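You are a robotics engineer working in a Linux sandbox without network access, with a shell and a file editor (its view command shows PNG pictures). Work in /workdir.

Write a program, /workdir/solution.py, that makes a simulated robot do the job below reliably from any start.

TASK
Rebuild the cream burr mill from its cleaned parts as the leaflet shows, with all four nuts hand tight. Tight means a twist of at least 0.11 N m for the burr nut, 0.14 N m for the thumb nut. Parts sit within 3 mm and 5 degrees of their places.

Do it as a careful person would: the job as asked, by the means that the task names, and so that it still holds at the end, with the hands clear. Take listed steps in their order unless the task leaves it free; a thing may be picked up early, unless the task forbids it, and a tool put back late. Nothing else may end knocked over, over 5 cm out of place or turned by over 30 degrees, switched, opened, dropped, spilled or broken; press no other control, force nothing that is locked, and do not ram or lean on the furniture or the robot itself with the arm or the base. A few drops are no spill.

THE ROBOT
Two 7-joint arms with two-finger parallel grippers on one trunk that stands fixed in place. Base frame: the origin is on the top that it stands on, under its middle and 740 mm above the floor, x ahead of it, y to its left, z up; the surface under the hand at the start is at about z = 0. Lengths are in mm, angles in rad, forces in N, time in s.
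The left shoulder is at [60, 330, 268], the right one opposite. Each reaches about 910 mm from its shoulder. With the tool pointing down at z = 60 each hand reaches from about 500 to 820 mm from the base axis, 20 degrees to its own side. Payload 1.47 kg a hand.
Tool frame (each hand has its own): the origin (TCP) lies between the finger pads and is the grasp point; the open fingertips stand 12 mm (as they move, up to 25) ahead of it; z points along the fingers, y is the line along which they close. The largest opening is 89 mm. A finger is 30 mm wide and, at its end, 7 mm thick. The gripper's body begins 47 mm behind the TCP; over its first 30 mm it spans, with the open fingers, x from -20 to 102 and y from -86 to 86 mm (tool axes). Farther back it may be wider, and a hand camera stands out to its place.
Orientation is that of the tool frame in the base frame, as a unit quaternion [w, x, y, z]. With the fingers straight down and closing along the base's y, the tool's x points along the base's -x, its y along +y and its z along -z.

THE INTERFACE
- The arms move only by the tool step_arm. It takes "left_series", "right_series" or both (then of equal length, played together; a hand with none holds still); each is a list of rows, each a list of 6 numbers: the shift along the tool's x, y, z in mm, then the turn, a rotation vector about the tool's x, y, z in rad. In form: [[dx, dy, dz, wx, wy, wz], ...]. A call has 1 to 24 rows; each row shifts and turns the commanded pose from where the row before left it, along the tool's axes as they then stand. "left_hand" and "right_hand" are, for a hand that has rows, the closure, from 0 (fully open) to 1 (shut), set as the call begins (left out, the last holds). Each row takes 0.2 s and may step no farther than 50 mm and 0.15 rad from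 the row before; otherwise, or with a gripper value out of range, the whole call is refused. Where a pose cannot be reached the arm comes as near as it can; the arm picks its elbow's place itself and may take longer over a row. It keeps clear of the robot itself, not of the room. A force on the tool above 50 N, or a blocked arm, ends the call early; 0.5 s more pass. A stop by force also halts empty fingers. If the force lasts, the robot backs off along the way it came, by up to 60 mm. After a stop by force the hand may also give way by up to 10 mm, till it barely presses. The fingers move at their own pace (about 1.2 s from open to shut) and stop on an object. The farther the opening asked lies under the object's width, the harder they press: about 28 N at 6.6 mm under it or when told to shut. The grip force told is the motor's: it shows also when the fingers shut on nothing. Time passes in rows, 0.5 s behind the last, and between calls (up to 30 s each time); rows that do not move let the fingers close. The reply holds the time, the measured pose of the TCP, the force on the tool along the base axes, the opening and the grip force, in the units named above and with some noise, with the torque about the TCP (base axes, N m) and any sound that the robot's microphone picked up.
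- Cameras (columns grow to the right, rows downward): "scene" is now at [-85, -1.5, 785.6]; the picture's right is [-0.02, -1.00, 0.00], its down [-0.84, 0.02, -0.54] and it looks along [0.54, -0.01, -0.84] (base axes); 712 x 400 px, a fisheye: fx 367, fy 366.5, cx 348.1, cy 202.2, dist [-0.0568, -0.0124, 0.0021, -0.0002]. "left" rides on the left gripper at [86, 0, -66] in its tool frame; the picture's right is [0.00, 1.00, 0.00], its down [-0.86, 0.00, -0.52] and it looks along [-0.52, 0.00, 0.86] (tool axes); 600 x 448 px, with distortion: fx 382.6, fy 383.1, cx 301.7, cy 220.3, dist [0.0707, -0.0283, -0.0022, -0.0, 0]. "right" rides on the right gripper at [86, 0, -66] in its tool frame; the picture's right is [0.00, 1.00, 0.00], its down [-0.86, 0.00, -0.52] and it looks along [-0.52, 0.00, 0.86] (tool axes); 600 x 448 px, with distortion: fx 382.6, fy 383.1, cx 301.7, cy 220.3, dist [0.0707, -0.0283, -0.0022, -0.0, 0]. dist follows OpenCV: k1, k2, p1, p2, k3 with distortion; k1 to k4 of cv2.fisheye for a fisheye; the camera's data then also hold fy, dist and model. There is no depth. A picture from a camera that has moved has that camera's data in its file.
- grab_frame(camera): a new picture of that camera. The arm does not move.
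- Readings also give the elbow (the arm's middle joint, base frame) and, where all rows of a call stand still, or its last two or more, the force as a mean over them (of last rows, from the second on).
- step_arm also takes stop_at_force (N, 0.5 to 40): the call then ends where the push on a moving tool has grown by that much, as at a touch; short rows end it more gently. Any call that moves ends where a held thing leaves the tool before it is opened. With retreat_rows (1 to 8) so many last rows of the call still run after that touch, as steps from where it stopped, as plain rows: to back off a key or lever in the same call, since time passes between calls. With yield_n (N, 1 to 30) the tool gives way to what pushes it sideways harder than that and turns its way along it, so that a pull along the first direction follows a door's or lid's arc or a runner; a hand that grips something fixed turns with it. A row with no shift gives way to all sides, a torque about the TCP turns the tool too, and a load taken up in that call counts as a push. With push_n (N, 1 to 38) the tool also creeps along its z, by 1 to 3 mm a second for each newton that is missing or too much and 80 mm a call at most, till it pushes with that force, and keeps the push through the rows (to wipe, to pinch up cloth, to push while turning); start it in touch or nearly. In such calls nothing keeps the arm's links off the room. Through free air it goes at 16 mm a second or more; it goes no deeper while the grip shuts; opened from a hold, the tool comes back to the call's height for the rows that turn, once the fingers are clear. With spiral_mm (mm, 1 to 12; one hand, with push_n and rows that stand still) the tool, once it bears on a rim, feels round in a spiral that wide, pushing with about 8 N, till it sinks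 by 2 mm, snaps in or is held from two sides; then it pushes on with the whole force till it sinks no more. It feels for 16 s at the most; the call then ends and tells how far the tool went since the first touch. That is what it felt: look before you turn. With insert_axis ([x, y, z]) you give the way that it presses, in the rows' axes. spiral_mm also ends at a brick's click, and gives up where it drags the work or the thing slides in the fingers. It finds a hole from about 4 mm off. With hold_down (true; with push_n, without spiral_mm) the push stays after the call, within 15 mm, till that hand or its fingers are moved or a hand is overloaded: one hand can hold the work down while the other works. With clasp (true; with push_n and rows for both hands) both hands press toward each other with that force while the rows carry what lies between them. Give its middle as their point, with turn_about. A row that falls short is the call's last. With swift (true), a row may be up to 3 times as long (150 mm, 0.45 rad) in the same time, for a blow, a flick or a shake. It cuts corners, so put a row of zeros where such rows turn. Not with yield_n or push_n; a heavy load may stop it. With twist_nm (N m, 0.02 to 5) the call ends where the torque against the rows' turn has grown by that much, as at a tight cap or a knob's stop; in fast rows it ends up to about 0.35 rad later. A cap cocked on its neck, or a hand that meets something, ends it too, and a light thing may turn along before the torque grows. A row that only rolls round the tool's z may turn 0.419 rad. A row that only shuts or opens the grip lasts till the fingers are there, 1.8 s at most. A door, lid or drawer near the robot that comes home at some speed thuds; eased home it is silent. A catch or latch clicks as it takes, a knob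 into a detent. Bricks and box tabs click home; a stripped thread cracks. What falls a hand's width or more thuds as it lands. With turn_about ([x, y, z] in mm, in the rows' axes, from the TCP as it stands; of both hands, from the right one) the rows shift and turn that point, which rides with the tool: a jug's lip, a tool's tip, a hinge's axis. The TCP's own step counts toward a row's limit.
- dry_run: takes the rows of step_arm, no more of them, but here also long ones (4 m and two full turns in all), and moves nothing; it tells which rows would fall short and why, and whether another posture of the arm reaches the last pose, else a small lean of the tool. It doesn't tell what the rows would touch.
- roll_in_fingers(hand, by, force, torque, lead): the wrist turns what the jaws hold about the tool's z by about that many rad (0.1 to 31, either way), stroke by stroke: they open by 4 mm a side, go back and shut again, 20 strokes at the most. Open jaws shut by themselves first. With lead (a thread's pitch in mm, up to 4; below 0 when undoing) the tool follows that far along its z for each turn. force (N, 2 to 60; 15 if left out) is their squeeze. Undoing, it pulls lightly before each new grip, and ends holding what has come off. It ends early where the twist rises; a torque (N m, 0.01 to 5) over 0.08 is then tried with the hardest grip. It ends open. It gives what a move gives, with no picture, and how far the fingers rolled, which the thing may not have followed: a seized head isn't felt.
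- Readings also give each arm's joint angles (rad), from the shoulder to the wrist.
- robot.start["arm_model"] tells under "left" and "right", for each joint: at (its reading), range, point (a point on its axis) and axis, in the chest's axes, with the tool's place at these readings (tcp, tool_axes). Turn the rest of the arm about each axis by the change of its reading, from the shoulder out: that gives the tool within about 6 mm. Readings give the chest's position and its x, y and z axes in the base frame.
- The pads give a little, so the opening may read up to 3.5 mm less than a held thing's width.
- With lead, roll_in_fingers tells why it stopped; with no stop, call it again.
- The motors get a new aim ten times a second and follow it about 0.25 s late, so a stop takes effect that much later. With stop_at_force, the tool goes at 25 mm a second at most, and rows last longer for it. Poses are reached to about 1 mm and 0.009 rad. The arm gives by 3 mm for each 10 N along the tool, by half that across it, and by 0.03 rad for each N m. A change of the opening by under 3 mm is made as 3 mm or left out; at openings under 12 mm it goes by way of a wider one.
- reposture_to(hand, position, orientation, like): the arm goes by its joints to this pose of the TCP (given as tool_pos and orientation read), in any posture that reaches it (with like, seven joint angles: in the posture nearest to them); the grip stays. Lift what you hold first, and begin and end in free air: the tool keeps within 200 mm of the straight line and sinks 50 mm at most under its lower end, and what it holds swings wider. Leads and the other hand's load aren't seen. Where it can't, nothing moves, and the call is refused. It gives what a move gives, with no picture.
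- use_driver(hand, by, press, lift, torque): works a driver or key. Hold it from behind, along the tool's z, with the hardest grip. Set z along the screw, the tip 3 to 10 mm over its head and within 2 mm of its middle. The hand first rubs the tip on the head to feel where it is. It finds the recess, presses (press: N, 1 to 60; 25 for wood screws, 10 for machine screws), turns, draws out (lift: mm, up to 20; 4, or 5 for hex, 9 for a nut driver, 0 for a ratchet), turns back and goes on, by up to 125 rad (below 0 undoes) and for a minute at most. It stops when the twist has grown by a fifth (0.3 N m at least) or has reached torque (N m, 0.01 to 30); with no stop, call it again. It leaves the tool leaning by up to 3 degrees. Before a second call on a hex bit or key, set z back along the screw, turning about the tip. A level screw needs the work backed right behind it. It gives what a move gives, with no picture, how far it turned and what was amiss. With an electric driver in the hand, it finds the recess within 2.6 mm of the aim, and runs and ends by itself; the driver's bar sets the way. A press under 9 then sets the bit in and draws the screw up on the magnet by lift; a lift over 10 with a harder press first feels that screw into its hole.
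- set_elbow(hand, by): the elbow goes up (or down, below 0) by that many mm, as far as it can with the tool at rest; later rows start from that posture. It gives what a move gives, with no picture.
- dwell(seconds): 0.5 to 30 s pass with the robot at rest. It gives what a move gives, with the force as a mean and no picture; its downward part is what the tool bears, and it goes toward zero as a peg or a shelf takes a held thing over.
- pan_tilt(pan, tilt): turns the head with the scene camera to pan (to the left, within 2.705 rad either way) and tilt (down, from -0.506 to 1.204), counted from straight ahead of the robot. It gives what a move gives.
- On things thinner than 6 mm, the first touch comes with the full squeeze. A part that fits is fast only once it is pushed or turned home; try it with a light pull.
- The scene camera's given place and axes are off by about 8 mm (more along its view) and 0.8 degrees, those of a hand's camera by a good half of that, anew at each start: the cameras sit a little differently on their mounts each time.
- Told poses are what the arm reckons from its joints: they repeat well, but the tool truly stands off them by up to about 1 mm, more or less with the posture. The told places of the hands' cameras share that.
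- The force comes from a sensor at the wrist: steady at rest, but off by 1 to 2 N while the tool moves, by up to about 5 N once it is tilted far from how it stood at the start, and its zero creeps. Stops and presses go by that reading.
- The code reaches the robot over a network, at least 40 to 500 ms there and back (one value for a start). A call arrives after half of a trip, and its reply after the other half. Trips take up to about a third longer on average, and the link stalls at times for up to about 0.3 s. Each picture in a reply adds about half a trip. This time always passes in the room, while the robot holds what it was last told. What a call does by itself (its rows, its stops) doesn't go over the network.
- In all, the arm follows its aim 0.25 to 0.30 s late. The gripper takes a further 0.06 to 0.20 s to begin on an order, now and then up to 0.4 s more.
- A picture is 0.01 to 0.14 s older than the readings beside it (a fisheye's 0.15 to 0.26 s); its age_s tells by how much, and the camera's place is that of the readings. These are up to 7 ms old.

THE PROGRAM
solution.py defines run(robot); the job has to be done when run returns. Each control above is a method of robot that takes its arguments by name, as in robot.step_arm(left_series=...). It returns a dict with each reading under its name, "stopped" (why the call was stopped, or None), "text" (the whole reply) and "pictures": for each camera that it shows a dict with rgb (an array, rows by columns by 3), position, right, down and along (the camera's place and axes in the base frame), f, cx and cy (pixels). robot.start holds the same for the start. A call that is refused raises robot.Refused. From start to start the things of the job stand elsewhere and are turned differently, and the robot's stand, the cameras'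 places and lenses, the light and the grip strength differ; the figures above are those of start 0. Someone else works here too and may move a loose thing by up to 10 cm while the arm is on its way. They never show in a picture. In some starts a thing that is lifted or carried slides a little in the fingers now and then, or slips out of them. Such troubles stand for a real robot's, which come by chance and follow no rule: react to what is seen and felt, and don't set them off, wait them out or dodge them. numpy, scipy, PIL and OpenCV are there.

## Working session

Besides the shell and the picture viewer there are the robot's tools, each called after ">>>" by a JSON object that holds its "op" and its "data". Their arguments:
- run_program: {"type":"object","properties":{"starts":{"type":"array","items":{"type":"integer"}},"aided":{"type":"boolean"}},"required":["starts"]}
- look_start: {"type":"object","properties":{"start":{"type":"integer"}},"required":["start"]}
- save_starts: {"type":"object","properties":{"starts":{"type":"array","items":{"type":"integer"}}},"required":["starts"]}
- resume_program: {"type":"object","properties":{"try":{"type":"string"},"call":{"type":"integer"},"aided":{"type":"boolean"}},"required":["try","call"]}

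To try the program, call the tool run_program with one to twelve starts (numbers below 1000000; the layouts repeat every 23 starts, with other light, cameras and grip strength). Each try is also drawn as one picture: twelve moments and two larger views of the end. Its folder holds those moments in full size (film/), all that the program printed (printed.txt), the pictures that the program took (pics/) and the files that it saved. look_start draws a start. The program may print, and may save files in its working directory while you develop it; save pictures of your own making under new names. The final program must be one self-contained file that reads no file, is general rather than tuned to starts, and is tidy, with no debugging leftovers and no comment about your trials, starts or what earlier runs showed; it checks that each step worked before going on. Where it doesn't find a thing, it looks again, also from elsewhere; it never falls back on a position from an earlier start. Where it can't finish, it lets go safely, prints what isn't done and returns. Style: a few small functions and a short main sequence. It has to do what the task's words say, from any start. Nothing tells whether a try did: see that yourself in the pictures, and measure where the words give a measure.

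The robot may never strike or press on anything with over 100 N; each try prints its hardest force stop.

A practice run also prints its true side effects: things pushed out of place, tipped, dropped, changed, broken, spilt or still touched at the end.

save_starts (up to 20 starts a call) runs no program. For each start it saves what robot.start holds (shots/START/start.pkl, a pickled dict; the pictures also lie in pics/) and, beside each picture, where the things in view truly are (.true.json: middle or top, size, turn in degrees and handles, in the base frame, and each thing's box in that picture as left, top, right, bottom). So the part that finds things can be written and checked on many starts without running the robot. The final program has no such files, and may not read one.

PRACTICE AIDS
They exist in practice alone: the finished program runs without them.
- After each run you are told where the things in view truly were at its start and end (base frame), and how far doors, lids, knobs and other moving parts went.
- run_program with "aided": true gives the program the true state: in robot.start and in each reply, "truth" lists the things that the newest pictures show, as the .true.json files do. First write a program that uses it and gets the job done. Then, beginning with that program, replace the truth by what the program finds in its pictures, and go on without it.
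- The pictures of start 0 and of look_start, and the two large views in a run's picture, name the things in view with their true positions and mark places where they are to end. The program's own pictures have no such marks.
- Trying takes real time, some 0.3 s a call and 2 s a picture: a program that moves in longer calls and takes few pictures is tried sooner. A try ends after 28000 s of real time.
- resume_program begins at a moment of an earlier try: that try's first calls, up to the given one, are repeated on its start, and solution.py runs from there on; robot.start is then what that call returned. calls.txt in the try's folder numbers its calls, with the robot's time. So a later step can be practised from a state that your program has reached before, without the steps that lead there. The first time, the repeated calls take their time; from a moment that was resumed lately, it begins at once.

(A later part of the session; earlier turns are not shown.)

```bash
cd /workdir; cat src/f_bot* src/g_match* src/h_survey*
```

```text
# ---------------------------------------------------------------- the robot

FAR = np.array([1e3, 0.0, 0.0])


class Bot:
    """The robot's controls, its newest readings and what is known of the things round it."""

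    def __init__(self, robot):
        self.robot, self.now, self.rng = robot, dict(robot.start), np.random.default_rng(0)
        self.mount = {hand: np.zeros(6) for hand in HANDS}
        self.grips = dict.fromkeys(HANDS)  # what each hand holds, in its tool frame
        self.shunned = {hand: [] for hand in HANDS}  # postures from which a hand did not get to its work
        self.room = self.leaflet = self.mill = None
        self.last_seen = None  # where the part in work last stood on the table
        self.upset = set()  # the kinds of parts that may have fallen over
        self.at_seat = False  # whether it may have been left on the mill
        self.loose, self.done = [], []  # the parts on the table, and the steps whose parts are on the mill

    @property
    def mounted(self):
        return [step.seated(self.mill) for step in self.done]

    @property
    def things(self):
        return [thing for thing in (self.leaflet, self.mill) if thing] + self.mounted + self.loose

    def held(self, hand):
        (position, axes), grip = self.pose(hand), self.grips[hand]
        return Thing(grip.kind, position + axes @ grip.place, axes @ grip.axes)

    def holds(self, hand, thing):
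        """Notes that the hand has this thing where it now stands."""
        position, axes = self.pose(hand)
        self.grips[hand] = Thing(thing.kind, (thing.place - position) @ axes, axes.T @ thing.axes)

    def call(self, control, **arguments):
        try:
            reply = getattr(self.robot, control)(**arguments)
        except self.robot.Refused as refusal:
            raise Refusal(f"{control} was refused: {refusal}") from None
        if control != "dry_run":
            self.now.update(reply)
        return reply

    def look(self, camera):
        data = self.call("grab_frame", camera=camera)["pictures"][camera]
        if camera not in HANDS:
            return Picture(data, np.zeros(6))
        robot = np.vstack([self.balls(camera, 6), self.balls(other_hand(camera)), FIXED])
        return HandPicture(data, self.mount[camera], camera, fingers(*self.pose(camera), self.gap(camera)), robot)

    def balls(self, hand, last_link=7, posture=None):
        links, points, radius = body(self.gap(hand))
        q = self.joints(hand) if posture is None else posture
        return np.c_[place_balls(hand, q[None], links, points)[0], radius][links <= last_link]

    def pose(self, hand):
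        w, x, y, z = self.now[f"{hand}_orientation"]
        return np.array(self.now[f"{hand}_tool_pos"]), Rotation.from_quat([x, y, z, w]).as_matrix()

    def joints(self, hand):
        return np.array(self.now[f"{hand}_joint angles"])

    def gap(self, hand):
        return self.now[f"{hand}_finger_gap"]

    def follow(self, hand, poses, **options):
        """Moves the tool through poses, a row for each; returns why it stopped early, if it did."""
        poses = [self.pose(hand)] + poses
        rows = [np.r_[(b - a) @ axes, Rotation.from_matrix(axes.T @ then).as_rotvec()].tolist()
                for (a, axes), (b, then) in zip(poses, poses[1:])]
        for first in range(0, len(rows), 24):
            stopped = self.call("step_arm", **{f"{hand}_series": rows[first:first + 24]}, **options)["stopped"]
            if stopped:
                return stopped
        return None

    def slide(self, hand, position, axes=None, step=20.0, **options):
        """Moves the tool along a straight line, by steps of this length at most."""
        here, now = self.pose(hand)
        spin = np.zeros(3) if axes is None else Rotation.from_matrix(now.T @ axes).as_rotvec()
        count = int(np.ceil(max(np.linalg.norm(position - here) / step, np.linalg.norm(spin) / 0.12, 1)))
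        return self.follow(hand, [(here + share * (position - here), now @ Rotation.from_rotvec(share * spin).as_matrix())
                                  for share in np.arange(1, count + 1) / count], **options)

    def settle(self, hand, position, axes):
        """Brings the tool to a pose through what should be free air."""
        for _ in range(2):
            if self.slide(hand, position, axes, step=10, stop_at_force=6):
                raise Blocked("the hand met something")
            miss = np.linalg.norm(self.pose(hand)[0] - position)
            if miss < 0.9:
                return
        if miss > 2.5:
            raise Blocked("the hand does not get there")

    def grip(self, hand, gap):
        if abs(gap - self.gap(hand)) > 1:
            self.call("step_arm", **{f"{hand}_series": [[0.0] * 6], f"{hand}_hand": float(np.clip(1 - gap / 89, 0, 1))})

    def space(self, hand, gap=None, touching=(), work=None):
        """The room for one arm; its hand may come close to the things that it is to be touching.

        With a point to work at, the other arm is taken to be parked for that.
        """
        other, grip = other_hand(hand), self.grips[hand]
        load = grip and [[*grip.middle, np.hypot(grip.kind.radius, grip.kind.height / 2)]]
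        others = [thing for thing in self.things if all(apart(thing, t) > 1 for t in touching)]
        return Space(hand, self.gap(hand) if gap is None else gap, load, self.room,
                     self.balls(other, posture=None if work is None else self.rest(other, work)),
                     blocks_of(others), blocks_of(touching))

    def rest(self, hand, work):
        """A posture raised over the arm's base; with work close to that, one with its shoulder turned away."""
        to_middle, to_work = ((point - SHOULDER[hand]) * MIRROR[hand] for point in (self.room.middle, work))
        if np.hypot(*to_work[:2]) < 300:
            for angle in wrap(np.arctan2(to_work[1], to_work[0]) + np.array([1.3, 0.9, 1.7, 0.5, 2.1, 0.1, 2.5, -0.3])):
                q = np.r_[angle, REST[1:]]
                if abs(angle) < 2.2 and self.room.inside_walls(tool_pose(hand, q)[0]) > 110:
                    return q
        return np.r_[np.arctan2(to_middle[1], to_middle[0]), REST[1:]]

    def reposture(self, hand, q):
        position, axes = tool_pose(hand, q)
        return self.call("reposture_to", hand=hand, position=position.tolist(), like=q.tolist(),
                         orientation=np.roll(Rotation.from_matrix(axes).as_quat(), 1).tolist())["stopped"]

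    def glide(self, hand, goal):
        """Goes slowly to a posture near by; the robot keeps the tool's way but picks the elbow's itself."""
        start = self.joints(hand)
        (a, now), (b, then) = tool_pose(hand, start), tool_pose(hand, goal)
        count = int(max(np.linalg.norm(b - a) / 18, Rotation.from_matrix(now.T @ then).magnitude() / 0.1)) + 1
        return self.follow(hand, [tool_pose(hand, q) for q in np.linspace(start, goal, count + 1)[1:]])

    def stretch(self, hand, q):
        """One stretch of a way: briskly with an empty hand, slowly with a part in it."""
        carrying = self.grips[hand] is not None
        stopped = carrying and self.glide(hand, q)
        if not stopped and (not carrying or joint_distance(self.joints(hand), q) > 0.2):
            try:
                stopped = self.reposture(hand, q)
            except Refusal:
                stopped = self.glide(hand, q)
        if stopped or joint_distance(self.joints(hand), q) > 0.9:
            raise Blocked(f"the arm did not keep to its way ({stopped})")

    def travel(self, hand, goal):
        """Takes the arm to a posture, in stretches so short that it keeps to the planned way."""
        path = self.space(hand).route(self.joints(hand), goal, self.rng)
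        for a, b in zip(path, path[1:]):
            for q in np.linspace(a, b, int(joint_distance(a, b) / (0.3 if self.grips[hand] else 0.7)) + 2)[1:]:
                self.stretch(hand, q)

    def park(self, hand, work=FAR):
        if joint_distance(self.joints(hand), self.rest(hand, work)) > 0.25:
            self.travel(hand, self.rest(hand, work))


def other_hand(hand):
    return HANDS[hand == "left"]


def best_posture(space, positions, axes, near, shunned, margin, extra=0.0):
    """Picks among ways to go through a few poses (options by poses): its cost, its index and the first posture."""
    options, poses = positions.shape[:2]
    axes = np.broadcast_to(axes, (options, poses, 3, 3))
    q = postures(space.hand, positions, axes).reshape(options, poses, -1, 7).swapaxes(1, 2)
    stops = joint_room(q).min(-1)
    usable = ordinary(q).all(-1) & (np.nan_to_num(np.abs(np.diff(q, axis=2)), nan=9).max((2, 3), initial=0) < 0.9)
    for posture in shunned:
        usable &= np.linalg.norm((q[:, :, 0] - posture) * (1, 2, 0, 2, 0, 2, 0.5), axis=-1) > 0.45
    odd = np.abs(q[..., 2]).max(-1) + np.abs(q[..., 4]).max(-1)
    cost = odd + 0.25 * joint_distance(q[:, :, 0], near) + 2 * np.maximum(0.3 - stops, 0)
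    cost += 3 * np.maximum(0.85 - q[..., 3], 0).max(-1) + np.reshape(extra, (-1, 1))
    order = np.argsort(np.where(usable, cost, np.inf), axis=None)[:usable.sum()]
    best = (np.inf, None, None)
    for batch in np.split(order, np.arange(100, len(order), 100)):
        option, way = np.unravel_index(batch, cost.shape)
        if not len(batch) or cost[option[0], way[0]] > best[0]:
            break
        clear = space.clearance(q[option, way].reshape(-1, 7), hand_low=True).reshape(-1, poses).min(1)
        total = np.where(clear >= margin, cost[option, way] + 0.06 * np.maximum(margin + 22 - clear, 0), np.inf)
        k = np.argmin(total)
        if total[k] < best[0]:
            best = (total[k], option[k], q[option[k], way[k], 0])
    return best


# ---------------------------------------------------------------- matching shapes to pictures

ON_TABLE = np.array([20.0, 20.0, 0.0, 0.0, 0.0, 0.3])  # how far a pose may be off, along and about its axes
MOUNT_PLAY = np.array([3.0, 3.0, 4.5, 0.005, 0.005, 0.005])
FINGER_OUTLINE = np.array([  # straight pieces of an open finger's outline as its camera sees it, in the tool frame
    [(14.3, 52.15, 0), (14.3, 52.15, 8)], [(14.3, 47.7, 10.5), (14.3, 50.3, 10.5)],
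    [(-9.7, 44.4, 10.16), (8.3, 44.4, 10.16)], [(-14.7, 44.4, -5), (-14.7, 44.4, 7)]])


def fingers(position, axes, gap):
    """A hand's fingers as a thing, to tell what they hide."""
    tip, inner = fingertip(gap), gap / 2
    parts = [(15, 0, 8, tip - 70, tip - 1), (11, 0, 14.5, tip - 70, tip - 12), (15, 0, 30, tip - 75, tip - 50)]
    prisms = [slab(x, *sorted([side * (inner + a), side * (inner + b)]), low, high)
              for side in (-1, 1) for x, a, b, low, high in parts]
    return Thing(Kind("fingers", 60, 70, prisms), position, axes)


class HandPicture(Picture):
    """A picture by a hand's camera; it is blind where the fingers or the robot's other parts (as balls) show."""

    def __init__(self, data, mount, hand, fingers, robot):
        super().__init__(data, mount)
        self.hand, self.told_place, self.fingers, self.robot = hand, fingers.at(EYE), fingers, robot

    @cached_property
    def blind(self):
        return self.covered([self.fingers], 5) | self.behind(self.robot)


def mount_from_fingers(pictures):
    """How a hand's camera sits on its mount, from the dark outline that its open fingers leave in all its pictures."""
    light = np.percentile([p.soft.mean(-1) for p in pictures], 75, 0)
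    dark = light < np.percentile(light[-120:], [8, 55]) @ (0.6, 0.4)
    outside = cv2.GaussianBlur(np.where(dark, 0.5 - distance_to(~dark), distance_to(dark) - 0.5).astype(float), (0, 0), 1)
    points = np.linspace(FINGER_OUTLINE[:, 0], FINGER_OUTLINE[:, 1], 8).reshape(-1, 3)
    points = pictures[-1].fingers.at(np.vstack([points, points * (1, -1, 1)]))

    def misses(x):
        return np.r_[map_coordinates(outside, pictures[-1].project(points, x * MOUNT_PLAY).T[::-1], order=1, mode="nearest"), x]

    fit = least_squares(misses, np.zeros(6), loss="soft_l1")
    if np.percentile(np.abs(fit.fun[:-6]), 85) > 1.2:
        raise Trouble("the fingers do not show clearly")
    return fit.x * MOUNT_PLAY


def drawn(picture, thing):
    """The thing's edge points that should show: in its own frame, in the picture, and their normals there."""
    eye = picture.camera()[0]
    points, along = thing.edges(eye)
    for screen in picture.screens:
        shown = ~screen.hides(thing.at(points), eye)
        points, along = (points[shown], along[shown]) if shown.sum() > 10 else (points, along)
    uv = picture.project(thing.at(points))
    normal = unit(picture.project(thing.at(points + 0.2 * along)) - uv)[:, ::-1] * (1, -1)
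    return points, uv, normal


def doubled(normal):
    return np.stack([normal[..., 0] ** 2 - normal[..., 1] ** 2, 2 * normal[..., 0] * normal[..., 1]], -1)


def support(picture, thing):
    """How well the picture bears out the thing's edges (0 to 1), and the share of them that is in view."""
    _, uv, normal = drawn(picture, thing)
    shown = picture.shows(uv)
    ridges = (picture.sample(uv[None], picture.ridges)[0] * doubled(normal)).sum(1)
    return ridges[shown].sum() / max(shown.sum(), 1), shown.mean()


def nearest_edges(picture, thing, reach):
    """For the thing's edge points: the picture's edge across each, within reach pixels, and how clear it is."""
    points, uv, normal = drawn(picture, thing)
    steps = np.arange(-reach - 1, reach + 1.1, 0.5)
    across = uv[:, None] + steps[:, None] * normal[:, None]
    slopes = picture.sample(across, picture.slopes)
    height = np.sqrt(np.maximum(slopes[..., 0] + (slopes[..., 1:] * doubled(normal)[:, None]).sum(-1), 0) / 2)
    before, at, after = height[:, :-2], height[:, 1:-1], height[:, 2:]
    clear = (at > before) * (at >= after) * at ** 2 / (slopes[:, 1:-1, 0] + picture.sample(uv[:, None], picture.faint))
    best = np.arange(len(uv)), (clear * np.sqrt(at) / (1 + (steps[1:-1] / reach) ** 2)).argmax(1)
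    shift = steps[1:-1][best[1]] + 0.25 * ((before - after) / np.minimum(before - 2 * at + after, -1e-6))[best]
    good = picture.shows(across).all(1) & (clear[best] > 0.3)
    return points[good], (uv + shift[:, None] * normal)[good], normal[good], clear[best][good]


def fitted(thing, pictures, play, reaches=(4, 2.5, 1.5)):
    """The thing, moved till its edges lie on the pictures'."""
    scale = np.r_[play[:5], play[5] * (thing.kind.alike < 24)]
    free, x = np.diag(scale)[scale > 0], np.zeros((scale > 0).sum())

    def misses(x, found):
        moved = thing.moved(x @ free)
        return np.concatenate([((p.project(moved.at(points)) - uv) * normal).sum(1)
                               for p, (points, uv, normal, _) in zip(pictures, found)])

    for reach in reaches:
        found = [nearest_edges(p, thing.moved(x @ free), reach) for p in pictures]
        miss, clear = misses(x, found), np.concatenate([f[3] for f in found])
        slope = np.stack([misses(x + 0.01 * step, found) - miss for step in np.eye(len(x))], 1) / 0.01
        step = np.zeros(len(x))
        for _ in range(6):
            weighted = slope.T * clear / (1 + ((miss + slope @ step) / (0.4 * reach)) ** 2) * 0.3
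            step = -np.linalg.solve(weighted @ slope + np.eye(len(x)), weighted @ miss + x)
        x += step
    return thing.moved(x @ free)


def best_shift(picture, thing, centres):
    """Tries the thing with its middle at each of these pixels: the best one's support, and the thing moved there."""
    _, uv, normal = drawn(picture, thing)
    thin = slice(None, None, len(uv) // 100 + 1)
    tried = centres[:, None].astype(np.float32) + (uv - picture.project(thing.middle))[thin].astype(np.float32)
    shown = picture.shows(tried)
    scores = np.einsum("ijk,jk,ij->i", picture.sample(tried, picture.ridges), doubled(normal[thin]), shown)
    scores /= np.maximum(shown.sum(1), 0.7 * shown.shape[1])
    middle = picture.onto_level(centres[scores.argmax()], thing.middle[2])
    return scores.max(), replace(thing, place=thing.place + middle - thing.middle)


def around(uv, reach, step=1.0):
    return level_grid(uv, reach, step).reshape(-1, 3)[:, :2]


# ---------------------------------------------------------------- looking over the table

def look_round(bot):
    pictures = []
    for pan in (-2.4, -1.2, 0.0, 1.2, 2.4):
        bot.call("pan_tilt", pan=pan, tilt=0.98)
        bot.call("dwell", seconds=0.5)
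        pictures.append(bot.look("scene"))
    return pictures


def views_from_above(bot, cells, height, hands):
    """Few hand-camera postures, looking straight down, that together show these points of the table."""
    options = []
    for hand in hands:
        eyes = level_grid(SHOULDER[hand] + bot.rng.uniform(-40, 40, 3), 700, 80, height).reshape(-1, 3)
        eyes = eyes[bot.room.inside_edge(eyes) > 40]
        yaw = np.arctan2(*(eyes - SHOULDER[hand]).T[1::-1]) + PI
        axes = downward(yaw, -EYE_TILT)
        q = postures(hand, eyes - apply(axes, EYE), axes)[:, ::len(SWINGS)]
        q = q[np.arange(len(q)), np.nan_to_num(np.abs(q[..., [2, 4]]).sum(-1), nan=9).argmin(1)]
        good = np.nonzero(ordinary(q) & (np.abs(q[:, 0]) < 2.1))[0]
        for k in good[bot.space(hand, work=FAR).clearance(q[good]) > 35]:
            x, y, _ = ((cells - eyes[k]) @ turn(2, yaw[k])).T / height
            shown = (np.abs(y) < 0.66) & (x < 0.48) & (x > -0.28)
            for thing in filter(None, (bot.leaflet, bot.mill)):
                shown[shown] = ~thing.hides(cells[shown], eyes[k])
            options.append((hand, q[k], shown))
    views, unseen = [], np.ones(len(cells), bool)
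    while options:
        hand, q, shown = max(options, key=lambda o: (o[2] & unseen).sum())
        if (shown & unseen).sum() < 1 + 0.004 * len(cells):
            break
        views.append((hand, q))
        unseen &= ~shown
    return sorted(views, key=lambda v: (v[0], v[1][0]))


def photograph(bot, cells, height=430.0, hands=HANDS):
    """Pictures from above that together show these points; a view that the arm does not get to is left out."""
    pictures = []
    for hand, q in views_from_above(bot, cells, height, [hand for hand in hands if not bot.grips[hand]]):
        with suppress(Trouble):
            bot.park(other_hand(hand))
            bot.grip(hand, 89)
            bot.travel(hand, q)
            pictures.append(bot.look(hand))
    return pictures


def table_cells(room, step=30):
    """Points of the table within the arms' reach."""
    cells = level_grid(room.middle, 800, step).reshape(-1, 3)
    near = np.min([np.linalg.norm((cells - s)[:, :2], axis=1) for s in SHOULDER.values()], 0)
    return cells[(room.inside_edge(cells) > 10) & (near < 760) & (near > 60) & (cells[:, 0] > -220)]
```

```bash
cd /workdir; cat src/i_find* src/j_plan*
```

```text
# ---------------------------------------------------------------- finding things

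def bareness(pictures, grid, room):
    """For grid points: 1 where the table shows, down to -1 where it never does, 0 where nothing is known."""
    seen, bare = np.zeros((2, *grid.shape[:2]))
    for picture in pictures:
        uv = picture.project(grid)
        shown = picture.shows(uv) & (room.inside_edge(grid) > 10)
        if shown.sum() > 500:
            tints = picture.sample(uv, tint(picture.soft))
            seen += shown
            bare += shown * (tints[..., 0] > table_tint(tints[shown])[0] - 0.13)
    return np.minimum(4 * bare / np.maximum(seen, 1) - 1, 1) * (seen > 0)


def find_large(kind, pictures, room, former=None, step=5.0):
    """Finds the mill or the leaflet by the patch of table that it covers, then by its edges."""
    grid = level_grid(room.middle, 800, step)
    bare, foot = bareness(pictures, grid, room), kind.prisms[0].corners
    middle, half = (foot.max(0) + foot.min(0)) / 2 * (1, 1, 0), np.ptp(foot, axis=0)[:2] / 2
    guesses = []
    for yaw in np.arange(60) * PI / 60:
        outside = (np.abs(level_grid((0, 0), step * int(kind.radius / step + 20), step) @ turn(2, yaw))[..., :2] - half).max(-1)
        fit = cv2.filter2D(bare, -1, np.clip(outside / 5, -1, 1) * (outside < 20), borderType=cv2.BORDER_CONSTANT)
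        guesses.append((fit.max(), yaw, grid[np.unravel_index(fit.argmax(), fit.shape)]))
    _, yaw, place = max(guesses, key=lambda guess: guess[0])
    ways = [Thing(kind, place - turn(2, a) @ (middle + (x * half[0], 0, 0)), turn(2, a))
            for a in (yaw, yaw + PI) for x in (0, -0.15, 0.15)]
    if kind is LEAFLET:  # its stand is alike from both sides, but its print faces the work
        ways = [way for way in ways if (room.middle - way.place) @ way.axes[:, 1] < 60]
    pictures = sorted(pictures, key=lambda p: -support(p, ways[0])[1])[:4]
    ways = [fitted(way, pictures, ON_TABLE, reaches=(12, 8, 6, 4, 2.5)) for way in ways + [former] if way]
    return max(ways, key=lambda way: sum(np.prod(support(p, fitted(way, [p], ON_TABLE, reaches=(6, 3)))) for p in pictures))


def hide(pictures, thing):
    for picture in pictures:
        picture.blind |= picture.covered([thing], 8)


def blobs(picture, room):
    """A mask for each patch of sharp edges on the table, with its gaps filled."""
    blind = picture.blind | picture.mapped(lambda uv: room.inside_edge(picture.onto_level(uv, 0.0)) < 20)
    sharp, clear = picture.sharp() & ~blind, ~grown(blind, 6)
    outlines = cv2.findContours(grown(sharp, 3).astype(np.uint8), cv2.RETR_EXTERNAL, cv2.CHAIN_APPROX_SIMPLE)[0]
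    masks = (cv2.fillConvexPoly(np.zeros(sharp.shape, np.uint8), cv2.convexHull(o), 1) > 0 for o in outlines if len(o) > 10)
    return [mask for mask in masks if (mask & sharp & clear).sum() > 30]


def explained(picture, thing, region):
    """The share of the sharp edges in a region that are the thing's own."""
    own = np.zeros(region.shape, bool)
    uv = picture.project(thing.at(thing.edges(picture.camera()[0], 0.4)[0]))
    x, y = np.round(uv[picture.shows(uv)]).astype(int).T
    own[y, x] = True
    region = region & ~picture.blind
    edges = np.linalg.norm(picture.ridges[region], axis=-1) ** 3
    return edges[grown(own, 2)[region]].sum() / (edges.sum() + 5)


def colour_match(picture, thing):
    """How well (0 to 1) the colour where the thing shows is that of its kind."""
    away = np.where(picture.blind, np.inf, distance_to(picture.covered([thing])))
    own, round_it = picture.soft[away == 0], picture.soft[(away > 8) & (away < 20)]
    if min(len(own), len(round_it)) < 10:
        return 0.0
    own, round_it, usual = own.mean(0), np.median(round_it, 0), np.array(thing.kind.colour)
    colour = np.r_[tint(own) - tint(round_it), np.log((own.mean() + 8) / (round_it.mean() + 8))]
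    return np.exp(-0.5 * (((colour - usual) / ((0.08, 0.05, 0.45) + np.abs(usual) * (0.35, 0.25, 0))) ** 2).sum())


def best_stance(picture, thing, centres, yaws=None):
    """The thing standing, in any turn or in one of these, at that one of the pixels where the picture bears it out best."""
    yaws = np.arange(24 // thing.kind.alike) * PI / 12 if yaws is None else yaws
    tries = [t for _, t in sorted((best_shift(picture, thing.turned(yaw), centres) for yaw in yaws), key=lambda t: -t[0])[:3]]
    if len(tries) > 1 and np.linalg.norm(thing.place - picture.camera()[0]) < 250:
        tries = [max((best_shift(picture, t.turned(yaw), around(picture.project(t.middle), 4))
                      for yaw in np.linspace(-0.18, 0.18, 13)), key=lambda t: t[0])[1] for t in tries]
    return max((fitted(t, [picture], ON_TABLE, reaches=(2.5, 1.5)) for t in tries), key=lambda t: support(picture, t)[0])


def likeliest(pictures, part):
    """Of all the ways in which the part may rest near its place, the one that the pictures agree on best."""
    tries = [fitted(best_stance(p, Thing(kind, part.place), around(p.project(part.middle), 45, 1.5)), pictures, ON_TABLE)
             for p in pictures for kind in stances(part.kind.proper)]
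    return max(tries, key=lambda thing: sum(support(p, thing)[0] for p in pictures))


def matched(picture, kind, blob):
    """The kind standing where it best fits a blob, and how well (0 to 1) it does."""
    pixels = np.argwhere(blob)[:, ::-1]
    thing = Thing(kind, picture.onto_level(pixels.mean(0), kind.height / 2) * (1, 1, 0))
    size = picture.covered([thing]).sum() / len(pixels)
    if not 0.04 < size < 2.5 or size > 0.4 and colour_match(picture, thing) < 0.002:
        return 0.0, thing
    centres = pixels[(pixels.sum(1) % 2 == 0) & (distance_to(~blob)[blob] > min(0.3 * np.sqrt(size * len(pixels)), 12) - 3)]
    thing = best_stance(picture, thing, np.vstack([centres[::len(centres) // 2000 + 1], pixels.mean(0)]))
    edges, shown = support(picture, thing)
    return edges * min(shown / 0.8, 1) * explained(picture, thing, blob) * colour_match(picture, thing), thing


def in_view(picture, thing):
    return picture.shows(picture.project(thing.at(np.vstack([p.corners for p in thing.kind.prisms])))).mean()


def overlap(a, b):
    return apart(a, b) < 0.6 * (a.kind.radius + b.kind.radius)


def find_parts(pictures, room, wanted, known, upset):
    """The best matches for the wanted kinds (a Counter) that do not stand where a known thing does."""
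    kinds = [stance for kind in wanted for stance in (stances(kind) if kind in upset else [kind])]
    sightings = [matched(p, kind, blob) for p in pictures for blob in blobs(p, room) for kind in kinds]
    sightings, rated = [s for s in sightings if s[0] > 0.06], []
    for _, thing in sightings:
        same = [(score, t) for score, t in sightings if t.kind is thing.kind and apart(t, thing) < 10]
        chances = max(len(same), sum(in_view(p, thing) > 0.8 for p in pictures))
        scores, things = zip(*same)
        place = np.average([t.place for t in things], 0, np.square(scores))
        rated.append((sum(scores) / (chances + 0.3), replace(things[np.argmax(scores)], place=place)))
    sites = []
    for score, thing in sorted(rated, key=lambda r: -r[0]):
        if not any(overlap(thing, t) for t in known):
            site = next((site for site in sites if overlap(thing, site["first"])), None)
            if site is None:
                sites.append(site := {"first": thing})
            site.setdefault(thing.kind.proper, (score, thing))
    slots = list(wanted.elements())
    scores = np.array([[site.get(kind, (0,))[0] for kind in slots] for site in sites]).reshape(-1, len(slots))
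    return [sites[i][slots[j]][1] for i, j in zip(*linear_sum_assignment(-scores)) if scores[i, j] > 0.11]


# ---------------------------------------------------------------- choosing hand, hold and way

MARGINS = (6.0, 0.0, -6.0)  # of room round the arm: the wider ones are tried first
BACK_OFF = 70.0  # how far from a part on the table the hand begins its straight approach


@dataclass
class Reach:
    """A way to get a hand over a thing: its cost, the thing turned as it suits, and the posture to come by."""
    cost: float
    hand: str = None
    hold: Hold = None
    thing: Thing = None
    posture: np.ndarray = None


def opening(width):
    return min(width + 18, 89)


def best_reach(bot, hand, hold, things, rise, space, margin, extra=0.0):
    grip = hold.grip(things[0].kind) if hold else bot.grips[hand]
    positions, axes = (np.array(x) for x in zip(*(tool_for(thing, grip) for thing in things)))
    back = -BACK_OFF * axes[:, :, 2] if rise is None else rise * UP
    line = np.stack([positions + share * back for share in (1.0, 0.5, 0.0)], 1)
    failed = [q for q in bot.shunned[hand] if np.linalg.norm((tool_pose(hand, q)[0] - things[0].place)[:2]) < 100]
    cost, k, posture = best_posture(space, line, axes[:, None], bot.joints(hand), failed, margin + 7 * len(failed), extra)
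    return Reach(cost) if k is None else Reach(cost, hand, hold, things[k], posture)


def reach_table(bot, hand, hold, part, margin, turns=None):
    """For taking a part from the table, or setting it down there."""
    turns = np.arange(part.kind.alike) * 2 * PI / part.kind.alike if turns is None else turns
    space = bot.space(hand, opening(hold.gap(part.kind) if hold else bot.gap(hand)), [part], part.place)
    return best_reach(bot, hand, hold, [part.turned(a) for a in turns], None, space, margin)


def safe_height(bot):
    """A height at which a part's foot passes over the mill and all that is on it."""
    return 20 + max(thing.place[2] + thing.kind.height for thing in [bot.mill] + bot.mounted)


def reach_seat(bot, hand, hold, step, margin):
    seats = [step.seated(bot.mill).turned(a) for a in hold.turns]
    space = bot.space(hand, step.kind.width + 8, [bot.mill] + bot.mounted, seats[0].place)
    askew = 2 * np.abs(hold.turns) * (np.ptp(hold.turns) < 1)
    rise = max(safe_height(bot) - step.seat[2], step.kind.height - step.kind.tips + 25)
    return best_reach(bot, hand, hold, seats, rise, space, margin, askew)


def leaning_holds(kind):
    """Holds for a part that is only to be moved on the table; the chute may also be taken by its ends."""
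    pitches = (0.0, -0.3, 0.3, -0.55, 0.55, -0.8, -1.0)
    yaws, tips = (0.0,) if kind.alike == 24 else (PI / 2, -PI / 2), 1.5 * (kind in (SPACER, BURR_NUT))
    holds = [Hold(yaw, 8 * np.sign(pitch) * (kind is not CHUTE), pitch, tips=tips) for pitch in pitches for yaw in yaws]
    return holds + [Hold(yaw, 8 * np.sign(pitch), pitch, width=46, tips=1)
                    for pitch in pitches[1:5] for yaw in (0.0, PI) if kind is CHUTE]


def free_spots(bot, part):
    """Places on the table with room for the part, those on its way to the mill first."""
    spots = level_grid(bot.room.middle, 800, 40).reshape(-1, 3)
    feet = [(0, 0), *(shoulder[:2] for shoulder in SHOULDER.values())]
    room = np.min([block_distance(spots, blocks_of(bot.things)), block_distance(spots, bot.mill.blocks()) - 55,
                   cdist(spots[:, :2], feet).min(1) - 170, bot.room.inside_edge(spots) - 40], 0) - part.kind.radius
    way = np.linalg.norm(spots - part.place, axis=1) + 0.3 * np.linalg.norm(spots - bot.mill.place, axis=1)
    return spots[room > 25][np.argsort((way - 3 * np.minimum(room, 70))[room > 25])]


def relay_spot(bot, take, then):
    """Where the part that take picks up can be set down so that then's hand gets it with then's hold."""
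    kind = take.thing.kind
    spots = [spot for spot in free_spots(bot, take.thing)
             if all(230 < np.linalg.norm((spot - SHOULDER[r.hand])[:2]) < 700 for r in (take, then))]
    for spot in spots[:30]:
        for yaw in bot.rng.permutation(np.arange(max(8 // kind.alike, 1)) * PI / 4):
            there = Thing(kind, spot, turn(2, yaw))
            leave = reach_table(bot, take.hand, take.hold, there, 14.0)
            if leave.cost < 2.5 and reach_table(bot, then.hand, then.hold, there, 14.0).cost < 2.5:
                return leave
    return None


def cheapest(reaches):
    """The best of the reaches that are found with the widest margin; reaches is a function of that."""
    for margin in MARGINS:
        found = [reach for reach in reaches(margin) if reach.hand]
        if found:
            return sorted(found, key=lambda reach: reach.cost + 1.5 * abs(reach.hold.pitch))
    return []


def best_of(reaches):
    if not reaches:
        raise Trouble("no hand gets at it")
    return reaches[0]


def seat_reaches(bot, step):
    return cheapest(lambda margin: [reach_seat(bot, hand, hold, step, margin) for hand in HANDS for hold in step.holds])


def table_reaches(bot, part, holds):
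    return cheapest(lambda margin: [reach_table(bot, hand, hold, part, margin) for hand in HANDS for hold in holds])


def plan(bot, part, step):
    """How to take the part, and where to: its seat, or a spot on the table if no hand can take it straight there."""
    seats = seat_reaches(bot, step)
    for margin in MARGINS if seats else ():
        direct = [(reach_table(bot, seat.hand, seat.hold, part, margin), seat) for seat in seats]
        if any(take.hand for take, _ in direct):
            return min(direct, key=lambda pair: pair[0].cost + pair[1].cost)
        takes = [reach_table(bot, hand, hold, part, margin) for hand in HANDS for hold in leaning_holds(part.kind)]
        for take in sorted((t for t in takes if t.hand), key=lambda t: t.cost + 1.5 * abs(t.hold.pitch))[:4]:
            leave = relay_spot(bot, take, min(seats, key=lambda seat: seat.cost))
            if leave:
                return take, leave
    bot.shunned = {hand: [] for hand in HANDS}
    raise Trouble("no hand gets at it")


MILL_HOLDS = [hold for angle in STUD_ANGLES for hold in shifted(angle, 5.0, (0.0,))]  # by its ring, between the studs


def crowding(mill):
    """How much too close the mill's seats stand to an arm's base; in front of the mill the hand needs most room."""
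    seats, bases = mill.at([step.seat for step in STEPS]), np.array(list(SHOULDER.values()))
    return (np.where(seats[:, 2] < 100, 175, 150) - cdist(seats[:, :2], bases[:, :2]).min(1)).max()


def distance_from(mill, things):
    foot = MILL.prisms[0].foot
    return block_distance(mill.at(strung(foot, np.roll(foot, -1, 0), 5)[0]), blocks_of(things)).min()


def roomier_place(bot):
    """The mill, shifted by a little so that it is less crowded; if it can be, where no part is in its way."""
    places = [bot.mill.moved(np.r_[38 * way, 0, 0, 0]) for way in CIRCLE]
    places = [mill for mill in places if distance_from(mill, [bot.leaflet]) > 25 and np.linalg.norm(mill.place) > 200]
    return min(places, key=lambda mill: crowding(mill) + 8 * (distance_from(mill, bot.loose) < 20), default=bot.mill)
```

```bash
cd /workdir; cat src/k_hand*
```

```text
# ---------------------------------------------------------------- taking parts and setting them down

IN_FINGERS = np.array([0.3, 0.3, 1.5, 0.0, 0.0, 0.02])


def close_look(bot, hand, part):
    """A picture of a part at the fingers, with what may stand before it."""
    picture = bot.look(hand)
    picture.blind = picture.covered([picture.fingers], 5)
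    near = [t for t in [bot.mill] + bot.mounted + bot.loose
            if apart(t, part) < t.kind.radius + 90 and t.place[2] + t.kind.height > part.place[2]]
    picture.screens = [t for t in near if t.kind is not part.kind or apart(t, part) > 9]
    return picture


@contextmanager
def working(bot, reach, away=None):
    """Takes the hand to where its work begins; whatever happens then, it ends by drawing straight back as far."""
    hand, (start, axes) = reach.hand, tool_pose(reach.hand, reach.posture)
    away, there = -axes[:, 2] if away is None else away, False
    try:
        bot.park(other_hand(hand), reach.thing.place)
        bot.travel(hand, reach.posture)
        there = True
        yield
    except Blocked:
        bot.shunned[hand].append(reach.posture)
        raise
    finally:
        for _ in range(3 * there):
            here = bot.pose(hand)[0]
            if (start - here) @ away < 3 or not bot.slide(hand, here + (start - here) @ away * away, stop_at_force=10):
                break
            let_go(bot, hand)


def let_go(bot, hand):
    bot.grip(hand, min(bot.gap(hand) + 8, 89))
    bot.grips[hand] = None


def squeeze(bot, hand, width):
    bot.grip(hand, width - 9)
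    if abs(bot.gap(hand) - width) > 2.5:
        bot.grip(hand, max(width, bot.gap(hand)) + 8)
        bot.grips[hand] = None
        raise Trouble("it is not between the fingers")


def check_held(bot, hand):
    if not bot.grips[hand] or bot.now[f"{hand}_gripper_force"] < 5:
        bot.grips[hand] = None
        raise Trouble("it has slipped out of the fingers")


def verified(picture, seen, part):
    """What was seen in the part's stead, in that one of its like turns which is nearest to the part's."""
    if support(picture, seen)[0] < 0.12 or colour_match(picture, seen) < 0.002:
        raise Trouble("it is not where it was")
    period = 2 * PI / seen.kind.alike
    return seen.turned(np.round(wrap(part.yaw - seen.yaw) / period) * period)


def spotted(bot, hand, part, reach):
    """The part where the hand's camera shows it, within reach pixels of where it was thought to be."""
    picture = close_look(bot, hand, part)
    if support(picture, part)[1] < 0.3:
        return part
    yaws = (-0.2, 0.0, 0.2) if part.kind.fallen and part.kind.alike < 24 else None
    return verified(picture, best_stance(picture, part, around(picture.project(part.middle), reach), yaws), part)


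def examined(bot, hand, part):
    """How the part lies, from pictures on three sides: the camera circles it as the tool rolls."""
    back, on = free_sweep(bot, hand, [])
    pictures = []
    for angle in (back, on - back, -on):
        roll(bot, hand, angle)
        pictures.append(close_look(bot, hand, part))
    seen = likeliest(pictures, part)
    return verified(max(pictures, key=lambda p: support(p, seen)[0]), seen, part)


def take(bot, part, reach):
    """Picks a part up from the table."""
    hand, seen, hold = reach.hand, reach.thing, reach.hold
    bot.last_seen = part.place
    bot.grip(hand, opening(hold.gap(part.kind)))
    with working(bot, reach):
        bot.loose.remove(part)
        if part.kind.proper in bot.upset:
            seen = examined(bot, hand, seen)
        for back in (max(part.kind.height - (hold.tips or part.kind.tips), 10) + 8, 0.0):
            seen = spotted(bot, hand, seen, 10 if seen.kind.fallen else 25)
            if seen.kind is not part.kind or apart(seen, part) > 12 or abs(wrap(seen.yaw - reach.thing.yaw)) > 0.3:
                bot.loose.append(seen)
                raise Misjudged("it stands otherwise than it seemed")
            position, axes = tool_for(seen, hold.grip(part.kind))
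            bot.settle(hand, position - (back + 3) * axes[:, 2], axes)
        bot.slide(hand, position, axes, step=1.5, stop_at_force=4)
        seen = spotted(bot, hand, seen, 6)
        squeeze(bot, hand, hold.gap(part.kind))
        position, axes = bot.pose(hand)
        seen = replace(seen, place=seen.place + (position - seen.place) @ axes[:, 1] * axes[:, 1])
        with suppress(Trouble):
            seen = spotted(bot, hand, seen, 8)
        bot.holds(hand, seen)
    check_held(bot, hand)


def as_shown(picture, part):
    """The held part, moved where the picture clearly shows it so: slid in the fingers, or tipped between them."""
    pin, pads = picture.fingers.axes[:, 1] @ part.axes, UP * (part.kind.tips + part.kind.height) / 2
    play = IN_FINGERS + 0.03 * np.r_[0, 0, 0, np.abs(pin)]
    slid = [fitted(part.moved((0, 0, -drop, 0, 0, 0)), [picture], IN_FINGERS, (2.5, 1.5)) for drop in np.arange(-4.5, 10, 1.5)]
    tipped = [fitted(part.moved(np.r_[np.cross(pads, pin), pin] * angle), [picture], play, (2.5, 1.5, 1.5))
              for angle in np.r_[-6:0, 1:7] * 0.05 if part.kind.radius > 20]
    best = max(slid + tipped, key=lambda t: support(picture, t)[0] - 0.04 * (t in tipped))
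    unmoved = support(picture, fitted(part, [picture], 0.2 * IN_FINGERS, (1.5, 1.5)))[0]
    return best if support(picture, best)[0] > max(0.22, 1.35 * unmoved + 0.03) else part


def check_grip(bot, hand):
    """Makes sure that the part is still in the fingers and measures how it sits there; gives the picture."""
    check_held(bot, hand)
    picture = close_look(bot, hand, bot.held(hand))
    bot.holds(hand, as_shown(picture, bot.held(hand)))
    return picture


def lower(bot, hand, height, force=4):
    """Lowers the held part gently till it bears on something or its foot is at this height; gives its foot's height."""
    bot.slide(hand, bot.pose(hand)[0] + (height - bot.held(hand).place[2]) * UP, step=1.5, stop_at_force=force)
    return bot.held(hand).place[2]


def bring(bot, hand, thing):
    """Moves the held part through free air till it stands as this thing does."""
    bot.settle(hand, *tool_for(thing, bot.grips[hand]))


def raised(thing, height):
    return replace(thing, place=np.r_[thing.place[:2], height])


def set_down(bot, reach):
    hand = reach.hand
    with working(bot, reach):
        check_held(bot, hand)
        bring(bot, hand, raised(reach.thing, 14.0))
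        if lower(bot, hand, -7.0) > 10:
            raise Blocked("the spot on the table is not free")
        bot.loose.append(raised(reach.thing, 0.0))
        let_go(bot, hand)


def put_aside(bot, hand):
    """Sets what the hand holds down at a free spot."""
    check_held(bot, hand)
    for spot in free_spots(bot, bot.held(hand))[:60]:
        there = Thing(bot.grips[hand].kind, spot)
        leave = reach_table(bot, hand, None, there, 14.0, turns=np.arange(12) * PI / 6)
        if leave.cost < 2.5:
            return set_down(bot, leave)
    raise Trouble("there is no free spot for it")


def move_aside(bot, part):
    reach = best_of(table_reaches(bot, part, leaning_holds(part.kind)))
    take(bot, part, reach)
    put_aside(bot, reach.hand)


def stand_up(bot, part):
    """Takes a fallen part with the hand leaning one way, and sets it down leaning the other.

    That is a little short of a quarter turn, and the part tips over the rest: from its side onto its foot.
    """
    reaches = table_reaches(bot, part, [Hold(PI / 2, -4.5, 0.3)])
    if not reaches:
        return move_aside(bot, part)
    hand, itself = reaches[0].hand, part.kind.fallen
    take(bot, part, reaches[0])
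    held, axes = bot.grips[hand], downward(0.0, -0.95).T
    foot, up = held.at(itself.place), axes[:, 2]
    lowest = min((held.at(prism.corners) @ up).min() for prism in part.kind.prisms)
    bot.grips[hand] = Thing(itself.kind, foot + (lowest - foot @ up) * up, axes)
    put_aside(bot, hand)


# ---------------------------------------------------------------- putting parts on the mill

NEAR_SEAT = np.array([3.0, 3.0, 3.0, 0.0, 0.0, 0.03])
DIP_IN = np.array([  # a wide part's way into a close fit: shifts along and across its lean, height over the rim, lean
    (-2, 0, 5, 1), (-2, 0, 3, 1), (-2, 0, 1.5, 1), (-2, 0, 0.5, 1), (-2, 0, -0.3, 1),  # its low edge dips in
    (-1, 0, -0.3, 1), (0, 0.7, -0.3, 1), (0.8, -0.7, -0.3, 1), (1.3, 0, -0.3, 1), (1.3, 0, -0.5, 1),  # and meets the wall
    (1.3, 1, -1, 1), (1.3, 1, -1.3, 1), (1.3, -1, -1.7, 1), (1.3, -1, -2.1, 1), (1.3, 0.9, -2.5, 1), (1.2, 0.9, -3, 1),
    (1, -0.7, -3.5, 0.85), (0.6, 0, -4, 0.7), (0.2, 0, -4.5, 0.4), (0, 0, -5, 0.15), (0, 0, -5, 0)]) * (1, 1, 1, 0.07)


def screened(pictures, things):
    """Copies of the pictures that are blind where these things show."""
    copies = [copy(picture) for picture in pictures]
    for picture in copies:
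        picture.blind = picture.blind | picture.covered(things, 8)
    return copies


def measure_mill(bot, pictures, near):
    """Measures where the mill stands, most exactly at a point in its own frame."""
    bare = screened(pictures, bot.mounted)
    mill = fitted(bot.mill, bare, NEAR_SEAT, (12, 8, 5, 3, 2, 1.5) if len(pictures) == 1 else (4, 2.5, 1.5))
    if support(bare[-1], mill)[0] < 0.1:
        raise Trouble("the mill is not where it was")
    sight = mill.at(near) - bare[-1].camera()[0]  # along which a picture tells least
    bot.mill = replace(mill, place=mill.place - sight * mill.place[2] / min(sight[2], -50))
    bot.mill.place[2] = 0


def locate(bot, step, pictures):
    """The step's seat as the pictures show it."""
    measure_mill(bot, pictures, step.seat)
    seat = step.seated(bot.mill)
    if step.guide:
        guide = next(done.seated(bot.mill) for done in bot.done if done.kind is step.guide)
        clear = screened(pictures, [thing for thing in bot.mounted if thing.kind in (BURR_NUT, THUMB_NUT)])
        seen = best_shift(clear[0], guide, around(clear[0].project(guide.middle), 6))[1]
        seen = fitted(seen, clear, np.array([2, 2, 0.7, *[0.02 * (step.guide is TUBE)] * 2, 0.02]))
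        seat.place += seen.at(step.guide.height * UP) - guide.at(step.guide.height * UP)
    return seat


def shift_mill(bot, goal):
    """Takes the bare mill by its ring and moves it just over the table."""
    reach = best_of(table_reaches(bot, bot.mill, MILL_HOLDS))
    hand, ring = reach.hand, MILL.tips * UP
    bot.grip(hand, opening(MILL.width))
    with working(bot, reach):
        for back in (45.0, 0.0):
            measure_mill(bot, [bot.look(hand)], ring)
            position, axes = tool_for(bot.mill, reach.hold.grip(MILL))
            bot.settle(hand, position + back * UP, axes)
        squeeze(bot, hand, MILL.width)
        there = position + goal.place - bot.mill.place
        bot.follow(hand, [(point, axes) for point in np.r_[np.linspace(position, there, 14) + 3 * UP, [there + UP, there]]])
        bot.mill = raised(replace(bot.mill, place=bot.mill.place + bot.pose(hand)[0] - position), 0.0)
        bot.grip(hand, opening(MILL.width))
    measure_mill(bot, [bot.look(hand)], ring)


def aim(bot, hand, step, twist):
    """Brings the held part close over its seat, looking twice on the way; gives the seat."""
    pictures = []
    for above in (14.0, 4.0):
        pictures += screened([check_grip(bot, hand)], [bot.held(hand)])
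        seat = locate(bot, step, pictures).moved((0, -3.0 * (step.kind is CHUTE), 0, 0, 0, twist))
        if bot.held(hand).place[2] > step.entry + 30:
            bring(bot, hand, raised(seat, bot.held(hand).place[2]))
        bring(bot, hand, raised(seat, step.entry + above))
    return seat


def lay_against_face(bot, hand):
    """Brings the held part's back to just off the mill's front."""
    inward = bot.mill.axes[:, 1]
    if not bot.slide(hand, bot.pose(hand)[0] + 10 * inward, step=0.5, stop_at_force=3):
        raise Trouble("the mill's front was not felt")
    bot.slide(hand, bot.pose(hand)[0] - 0.7 * inward)


def dip_in(bot, hand, step, seat):
    """Starts a wide part in its close fit leaning, low edge first: set down flat it would catch on the rim and tip."""
    guide = next(done for done in bot.done if done.kind is step.guide)
    rim = seat.place + (guide.seat[2] + guide.kind.height - step.seat[2]) * UP
    low = unit(bot.pose(hand)[1][:, 0] * (1, 1, 0)) * (1 if bot.grips[hand].axes[0, 2] < 0 else -1)
    across, toward_wall = np.cross(UP, low), -low if step.kind.radius > guide.kind.radius else low
    poses = [tool_for(Thing(step.kind, rim + x * toward_wall + y * across + z * UP,
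                            Rotation.from_rotvec(lean * across).as_matrix() @ seat.axes), bot.grips[hand])
             for x, y, z, lean in DIP_IN]
    bot.settle(hand, *poses[0])
    bot.follow(hand, poses[1:], stop_at_force=14)
    check_grip(bot, hand)
    part = bot.held(hand)
    if part.place[2] + 25 * np.sin(part.tilt) > rim[2] - 1.2:
        raise Trouble("it has caught on the rim")


def sink(bot, hand, step):
    """Lowers the part till it rests; where it bears on a rim or binds, the hand feels round for the way in."""
    halfway = (step.entry + step.rest) / 2
    down, foot = min(step.rest + 3.5, halfway), lower(bot, hand, step.rest - 5)
    for spiral in () if step.guide else (3, 5):
        if foot < down:
            break
        before, entered = foot, foot < step.entry - 6
        bot.call("step_arm", **{f"{hand}_series": [[0.0] * 6] * 6}, push_n=8, spiral_mm=3 if entered else spiral,
                 insert_axis=(-UP @ bot.pose(hand)[1]).tolist())
        foot = lower(bot, hand, step.rest - 5)
        if entered and foot > before - 2:
            break
    check_held(bot, hand)
    if foot > down:
        check_grip(bot, hand)
    if bot.held(hand).place[2] > halfway:
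        raise Trouble("it does not go in")


def insert(bot, reach, step):
    """Lowers the held part into its seat, and gives that; if it does not go in, lifts it and aims anew."""
    hand, twist, bot.at_seat = reach.hand, reach.thing.yaw - bot.mill.yaw, True
    for tries_left in (2, 1, 0):
        seat = aim(bot, hand, step, twist)
        try:
            if step.kind is CHUTE:
                lay_against_face(bot, hand)
            if step.guide:
                dip_in(bot, hand, step, seat)
            if step.press:
                lower(bot, hand, step.rest - 5, 8)
            else:
                sink(bot, hand, step)
            return seat
        except Trouble:
            if not tries_left or not bot.grips[hand] or bot.slide(
                    hand, bot.pose(hand)[0] + (step.entry + 20 - bot.held(hand).place[2]) * UP, step=5, stop_at_force=12):
                raise


def as_seated(picture, part, highest=9.0):
    """The part where the picture shows it on the mill: it may sit high, or lean."""
    tries = [fitted(part.moved((0, 0, rise, *lean, 0)), [picture], np.array([1, 1, 2, 0.04, 0.04, 0.03]))
             for rise in np.arange(0, highest + 1, 3) for lean in np.r_[[(0, 0)], 0.05 * CIRCLE[::6, :2]]]
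    return max(tries, key=lambda t: support(picture, t)[0])


def take_again(bot, reach, step):
    """Takes hold of a part that has been left on the mill, lowers it if it sits high, and gives its seat."""
    hand = reach.hand
    bot.grip(hand, step.kind.width + 10)
    seat = locate(bot, step, [bot.look(hand)]).turned(reach.thing.yaw - bot.mill.yaw)
    part = raised(seat, as_seated(close_look(bot, hand, seat), seat, step.entry - step.seat[2]).place[2])
    position, axes = tool_for(part, reach.hold.grip(step.kind))
    bot.settle(hand, np.r_[position[:2], bot.pose(hand)[0][2]], axes)
    bot.settle(hand, position, axes)
    squeeze(bot, hand, step.kind.width)
    bot.holds(hand, part)
    bot.at_seat = True
    if not step.press and part.place[2] > step.rest + 1.5:
        sink(bot, hand, step)
    return seat


def press_home(bot, hand, step, seat):
    """Presses a push fit with the fingertips, harder each time, till the camera shows it home."""
    (gap, height), axes = step.press, bot.pose(hand)[1]
    upright, to_tool = downward(np.arctan2(-axes[0, 1], axes[1, 1])), fingertip(gap) * UP
    home = np.r_[seat.place[:2], step.seat[2] + height] + to_tool
    for tried, force in enumerate((24, 32, 38, None)):
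        bot.slide(hand, np.r_[bot.pose(hand)[0][:2], home[2] + 18], upright, step=5)
        bot.grip(hand, gap)
        seen = as_seated(close_look(bot, hand, seat), seat)
        if tried and seen.place[2] < step.seat[2] + 2 and seen.tilt < 0.05:
            return
        if not force:
            raise Trouble("it does not go home")
        top = seen.at(height * UP) + to_tool
        bot.settle(hand, top + 5 * UP, upright)
        way = np.r_[np.linspace(top + 4 * UP, home - 5 * UP, 16), home - np.outer(np.arange(6, 14), UP)]
        bot.follow(hand, [(point, upright) for point in way], stop_at_force=force)
        if bot.gap(hand) > gap + 4:
            let_go(bot, hand)


def check_seat(bot, hand, part):
    """Makes sure that the camera does not show the part clearly higher than its seat, or askew."""
    picture = close_look(bot, hand, part)
    seen, right = as_seated(picture, part), fitted(part, [picture], np.array([1, 1, 0.5, 0.01, 0.01, 0.02]))
    if ((seen.middle[2] > part.middle[2] + 3 or seen.tilt > 0.1)
            and support(picture, seen)[0] > max(0.25, 1.4 * support(picture, right)[0] + 0.05)):
        raise Trouble("it does not sit right")
    return seen, right


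def fit(bot, reach, step):
    """Puts the held part in its seat; with an empty hand, finishes that for a part that was left there."""
    hand = reach.hand
    with working(bot, reach, UP):
        seat = (insert if bot.grips[hand] else take_again)(bot, reach, step)
        try:
            if step.twist:
                screw_down(bot, hand, step)
        finally:
            let_go(bot, hand)
        if step.press:
            press_home(bot, hand, step, seat)
    check_seat(bot, hand, replace(step.seated(bot.mill), axes=seat.axes))
    bot.done.append(step)
    bot.at_seat = False


# ---------------------------------------------------------------- nuts

def free_sweep(bot, hand, touching):
    """How far the tool may roll back and on from where it stands, for strokes as long as there is room for."""
    rolls = np.arange(-24, 25) * 0.1
    q = bot.joints(hand) + np.outer(rolls * MIRROR[hand][1], np.eye(7)[6])
    clear = bot.space(hand, bot.gap(hand) + 8, touching).clearance(q, hand_low=True)
    free = (joint_room(q) > 0.04) & (np.abs(q[:, 6]) < 2.9) & (clear > min(clear[24] - 4, 12))
    back, on = -0.1 * np.argmin(np.r_[free[23::-1], 0]), 0.1 * np.argmin(np.r_[free[25:], 0])
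    return max(back, min(on - 2.4, -1.2)), min(on, max(back + 2.4, 1.2))


def roll(bot, hand, angle, pace=0.4, first=(), **options):
    """Rolls the tool about its z, clockwise from above; gives how far it went, and whether it was stopped."""
    count, before = min(int(abs(angle) / pace) + 1, 22), bot.pose(hand)[1]
    rows = [*first] + [[0, 0, 0, 0, 0, angle / count]] * count
    stopped = bot.call("step_arm", **{f"{hand}_series": rows}, **options)["stopped"]
    return wrap(Rotation.from_matrix(before.T @ bot.pose(hand)[1]).as_rotvec()[2] - angle / 2) + angle / 2, stopped


def screw_down(bot, hand, step):
    """Turns a nut on, stroke by stroke, till two strokes in a row meet more than the twist that it needs."""
    kind, (back, on) = step.kind, free_sweep(bot, hand, [bot.mill] + bot.mounted)
    lowest = bot.pose(hand)[0][2] - bot.held(hand).place[2] + step.seat[2]
    to_go = 2 * PI * step.thread / step.lead
    angle, firm, idle = 0.0, 0, 0.0
    while to_go > -8 * PI:
        went, snug = (0.0, True) if firm else roll(bot, hand, on - angle, twist_nm=0.12)
        if snug:
            more, tight = roll(bot, hand, np.clip(on - angle - went, 0.05, 0.8), pace=0.04, twist_nm=step.twist + 0.06)
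            tight = tight or abs(bot.now[f"{hand}_ft_torque"][2] - idle) > step.twist + 0.02
            went, firm = went + more, firm + 1 if tight else 0
            if firm == 2:
                return
        to_go -= max(went, 0.5)
        down = np.clip(bot.pose(hand)[0][2] - lowest, 0, went * step.lead / (2 * PI))
        roll(bot, hand, back - angle - went, first=([0.0] * 6, [0, 0, down, 0, 0, 0]),
             **{f"{hand}_hand": 1 - (kind.width + 8) / 89})
        angle, idle = back, bot.now[f"{hand}_ft_torque"][2]
        squeeze(bot, hand, kind.width)
    raise Trouble("it does not come tight")
```

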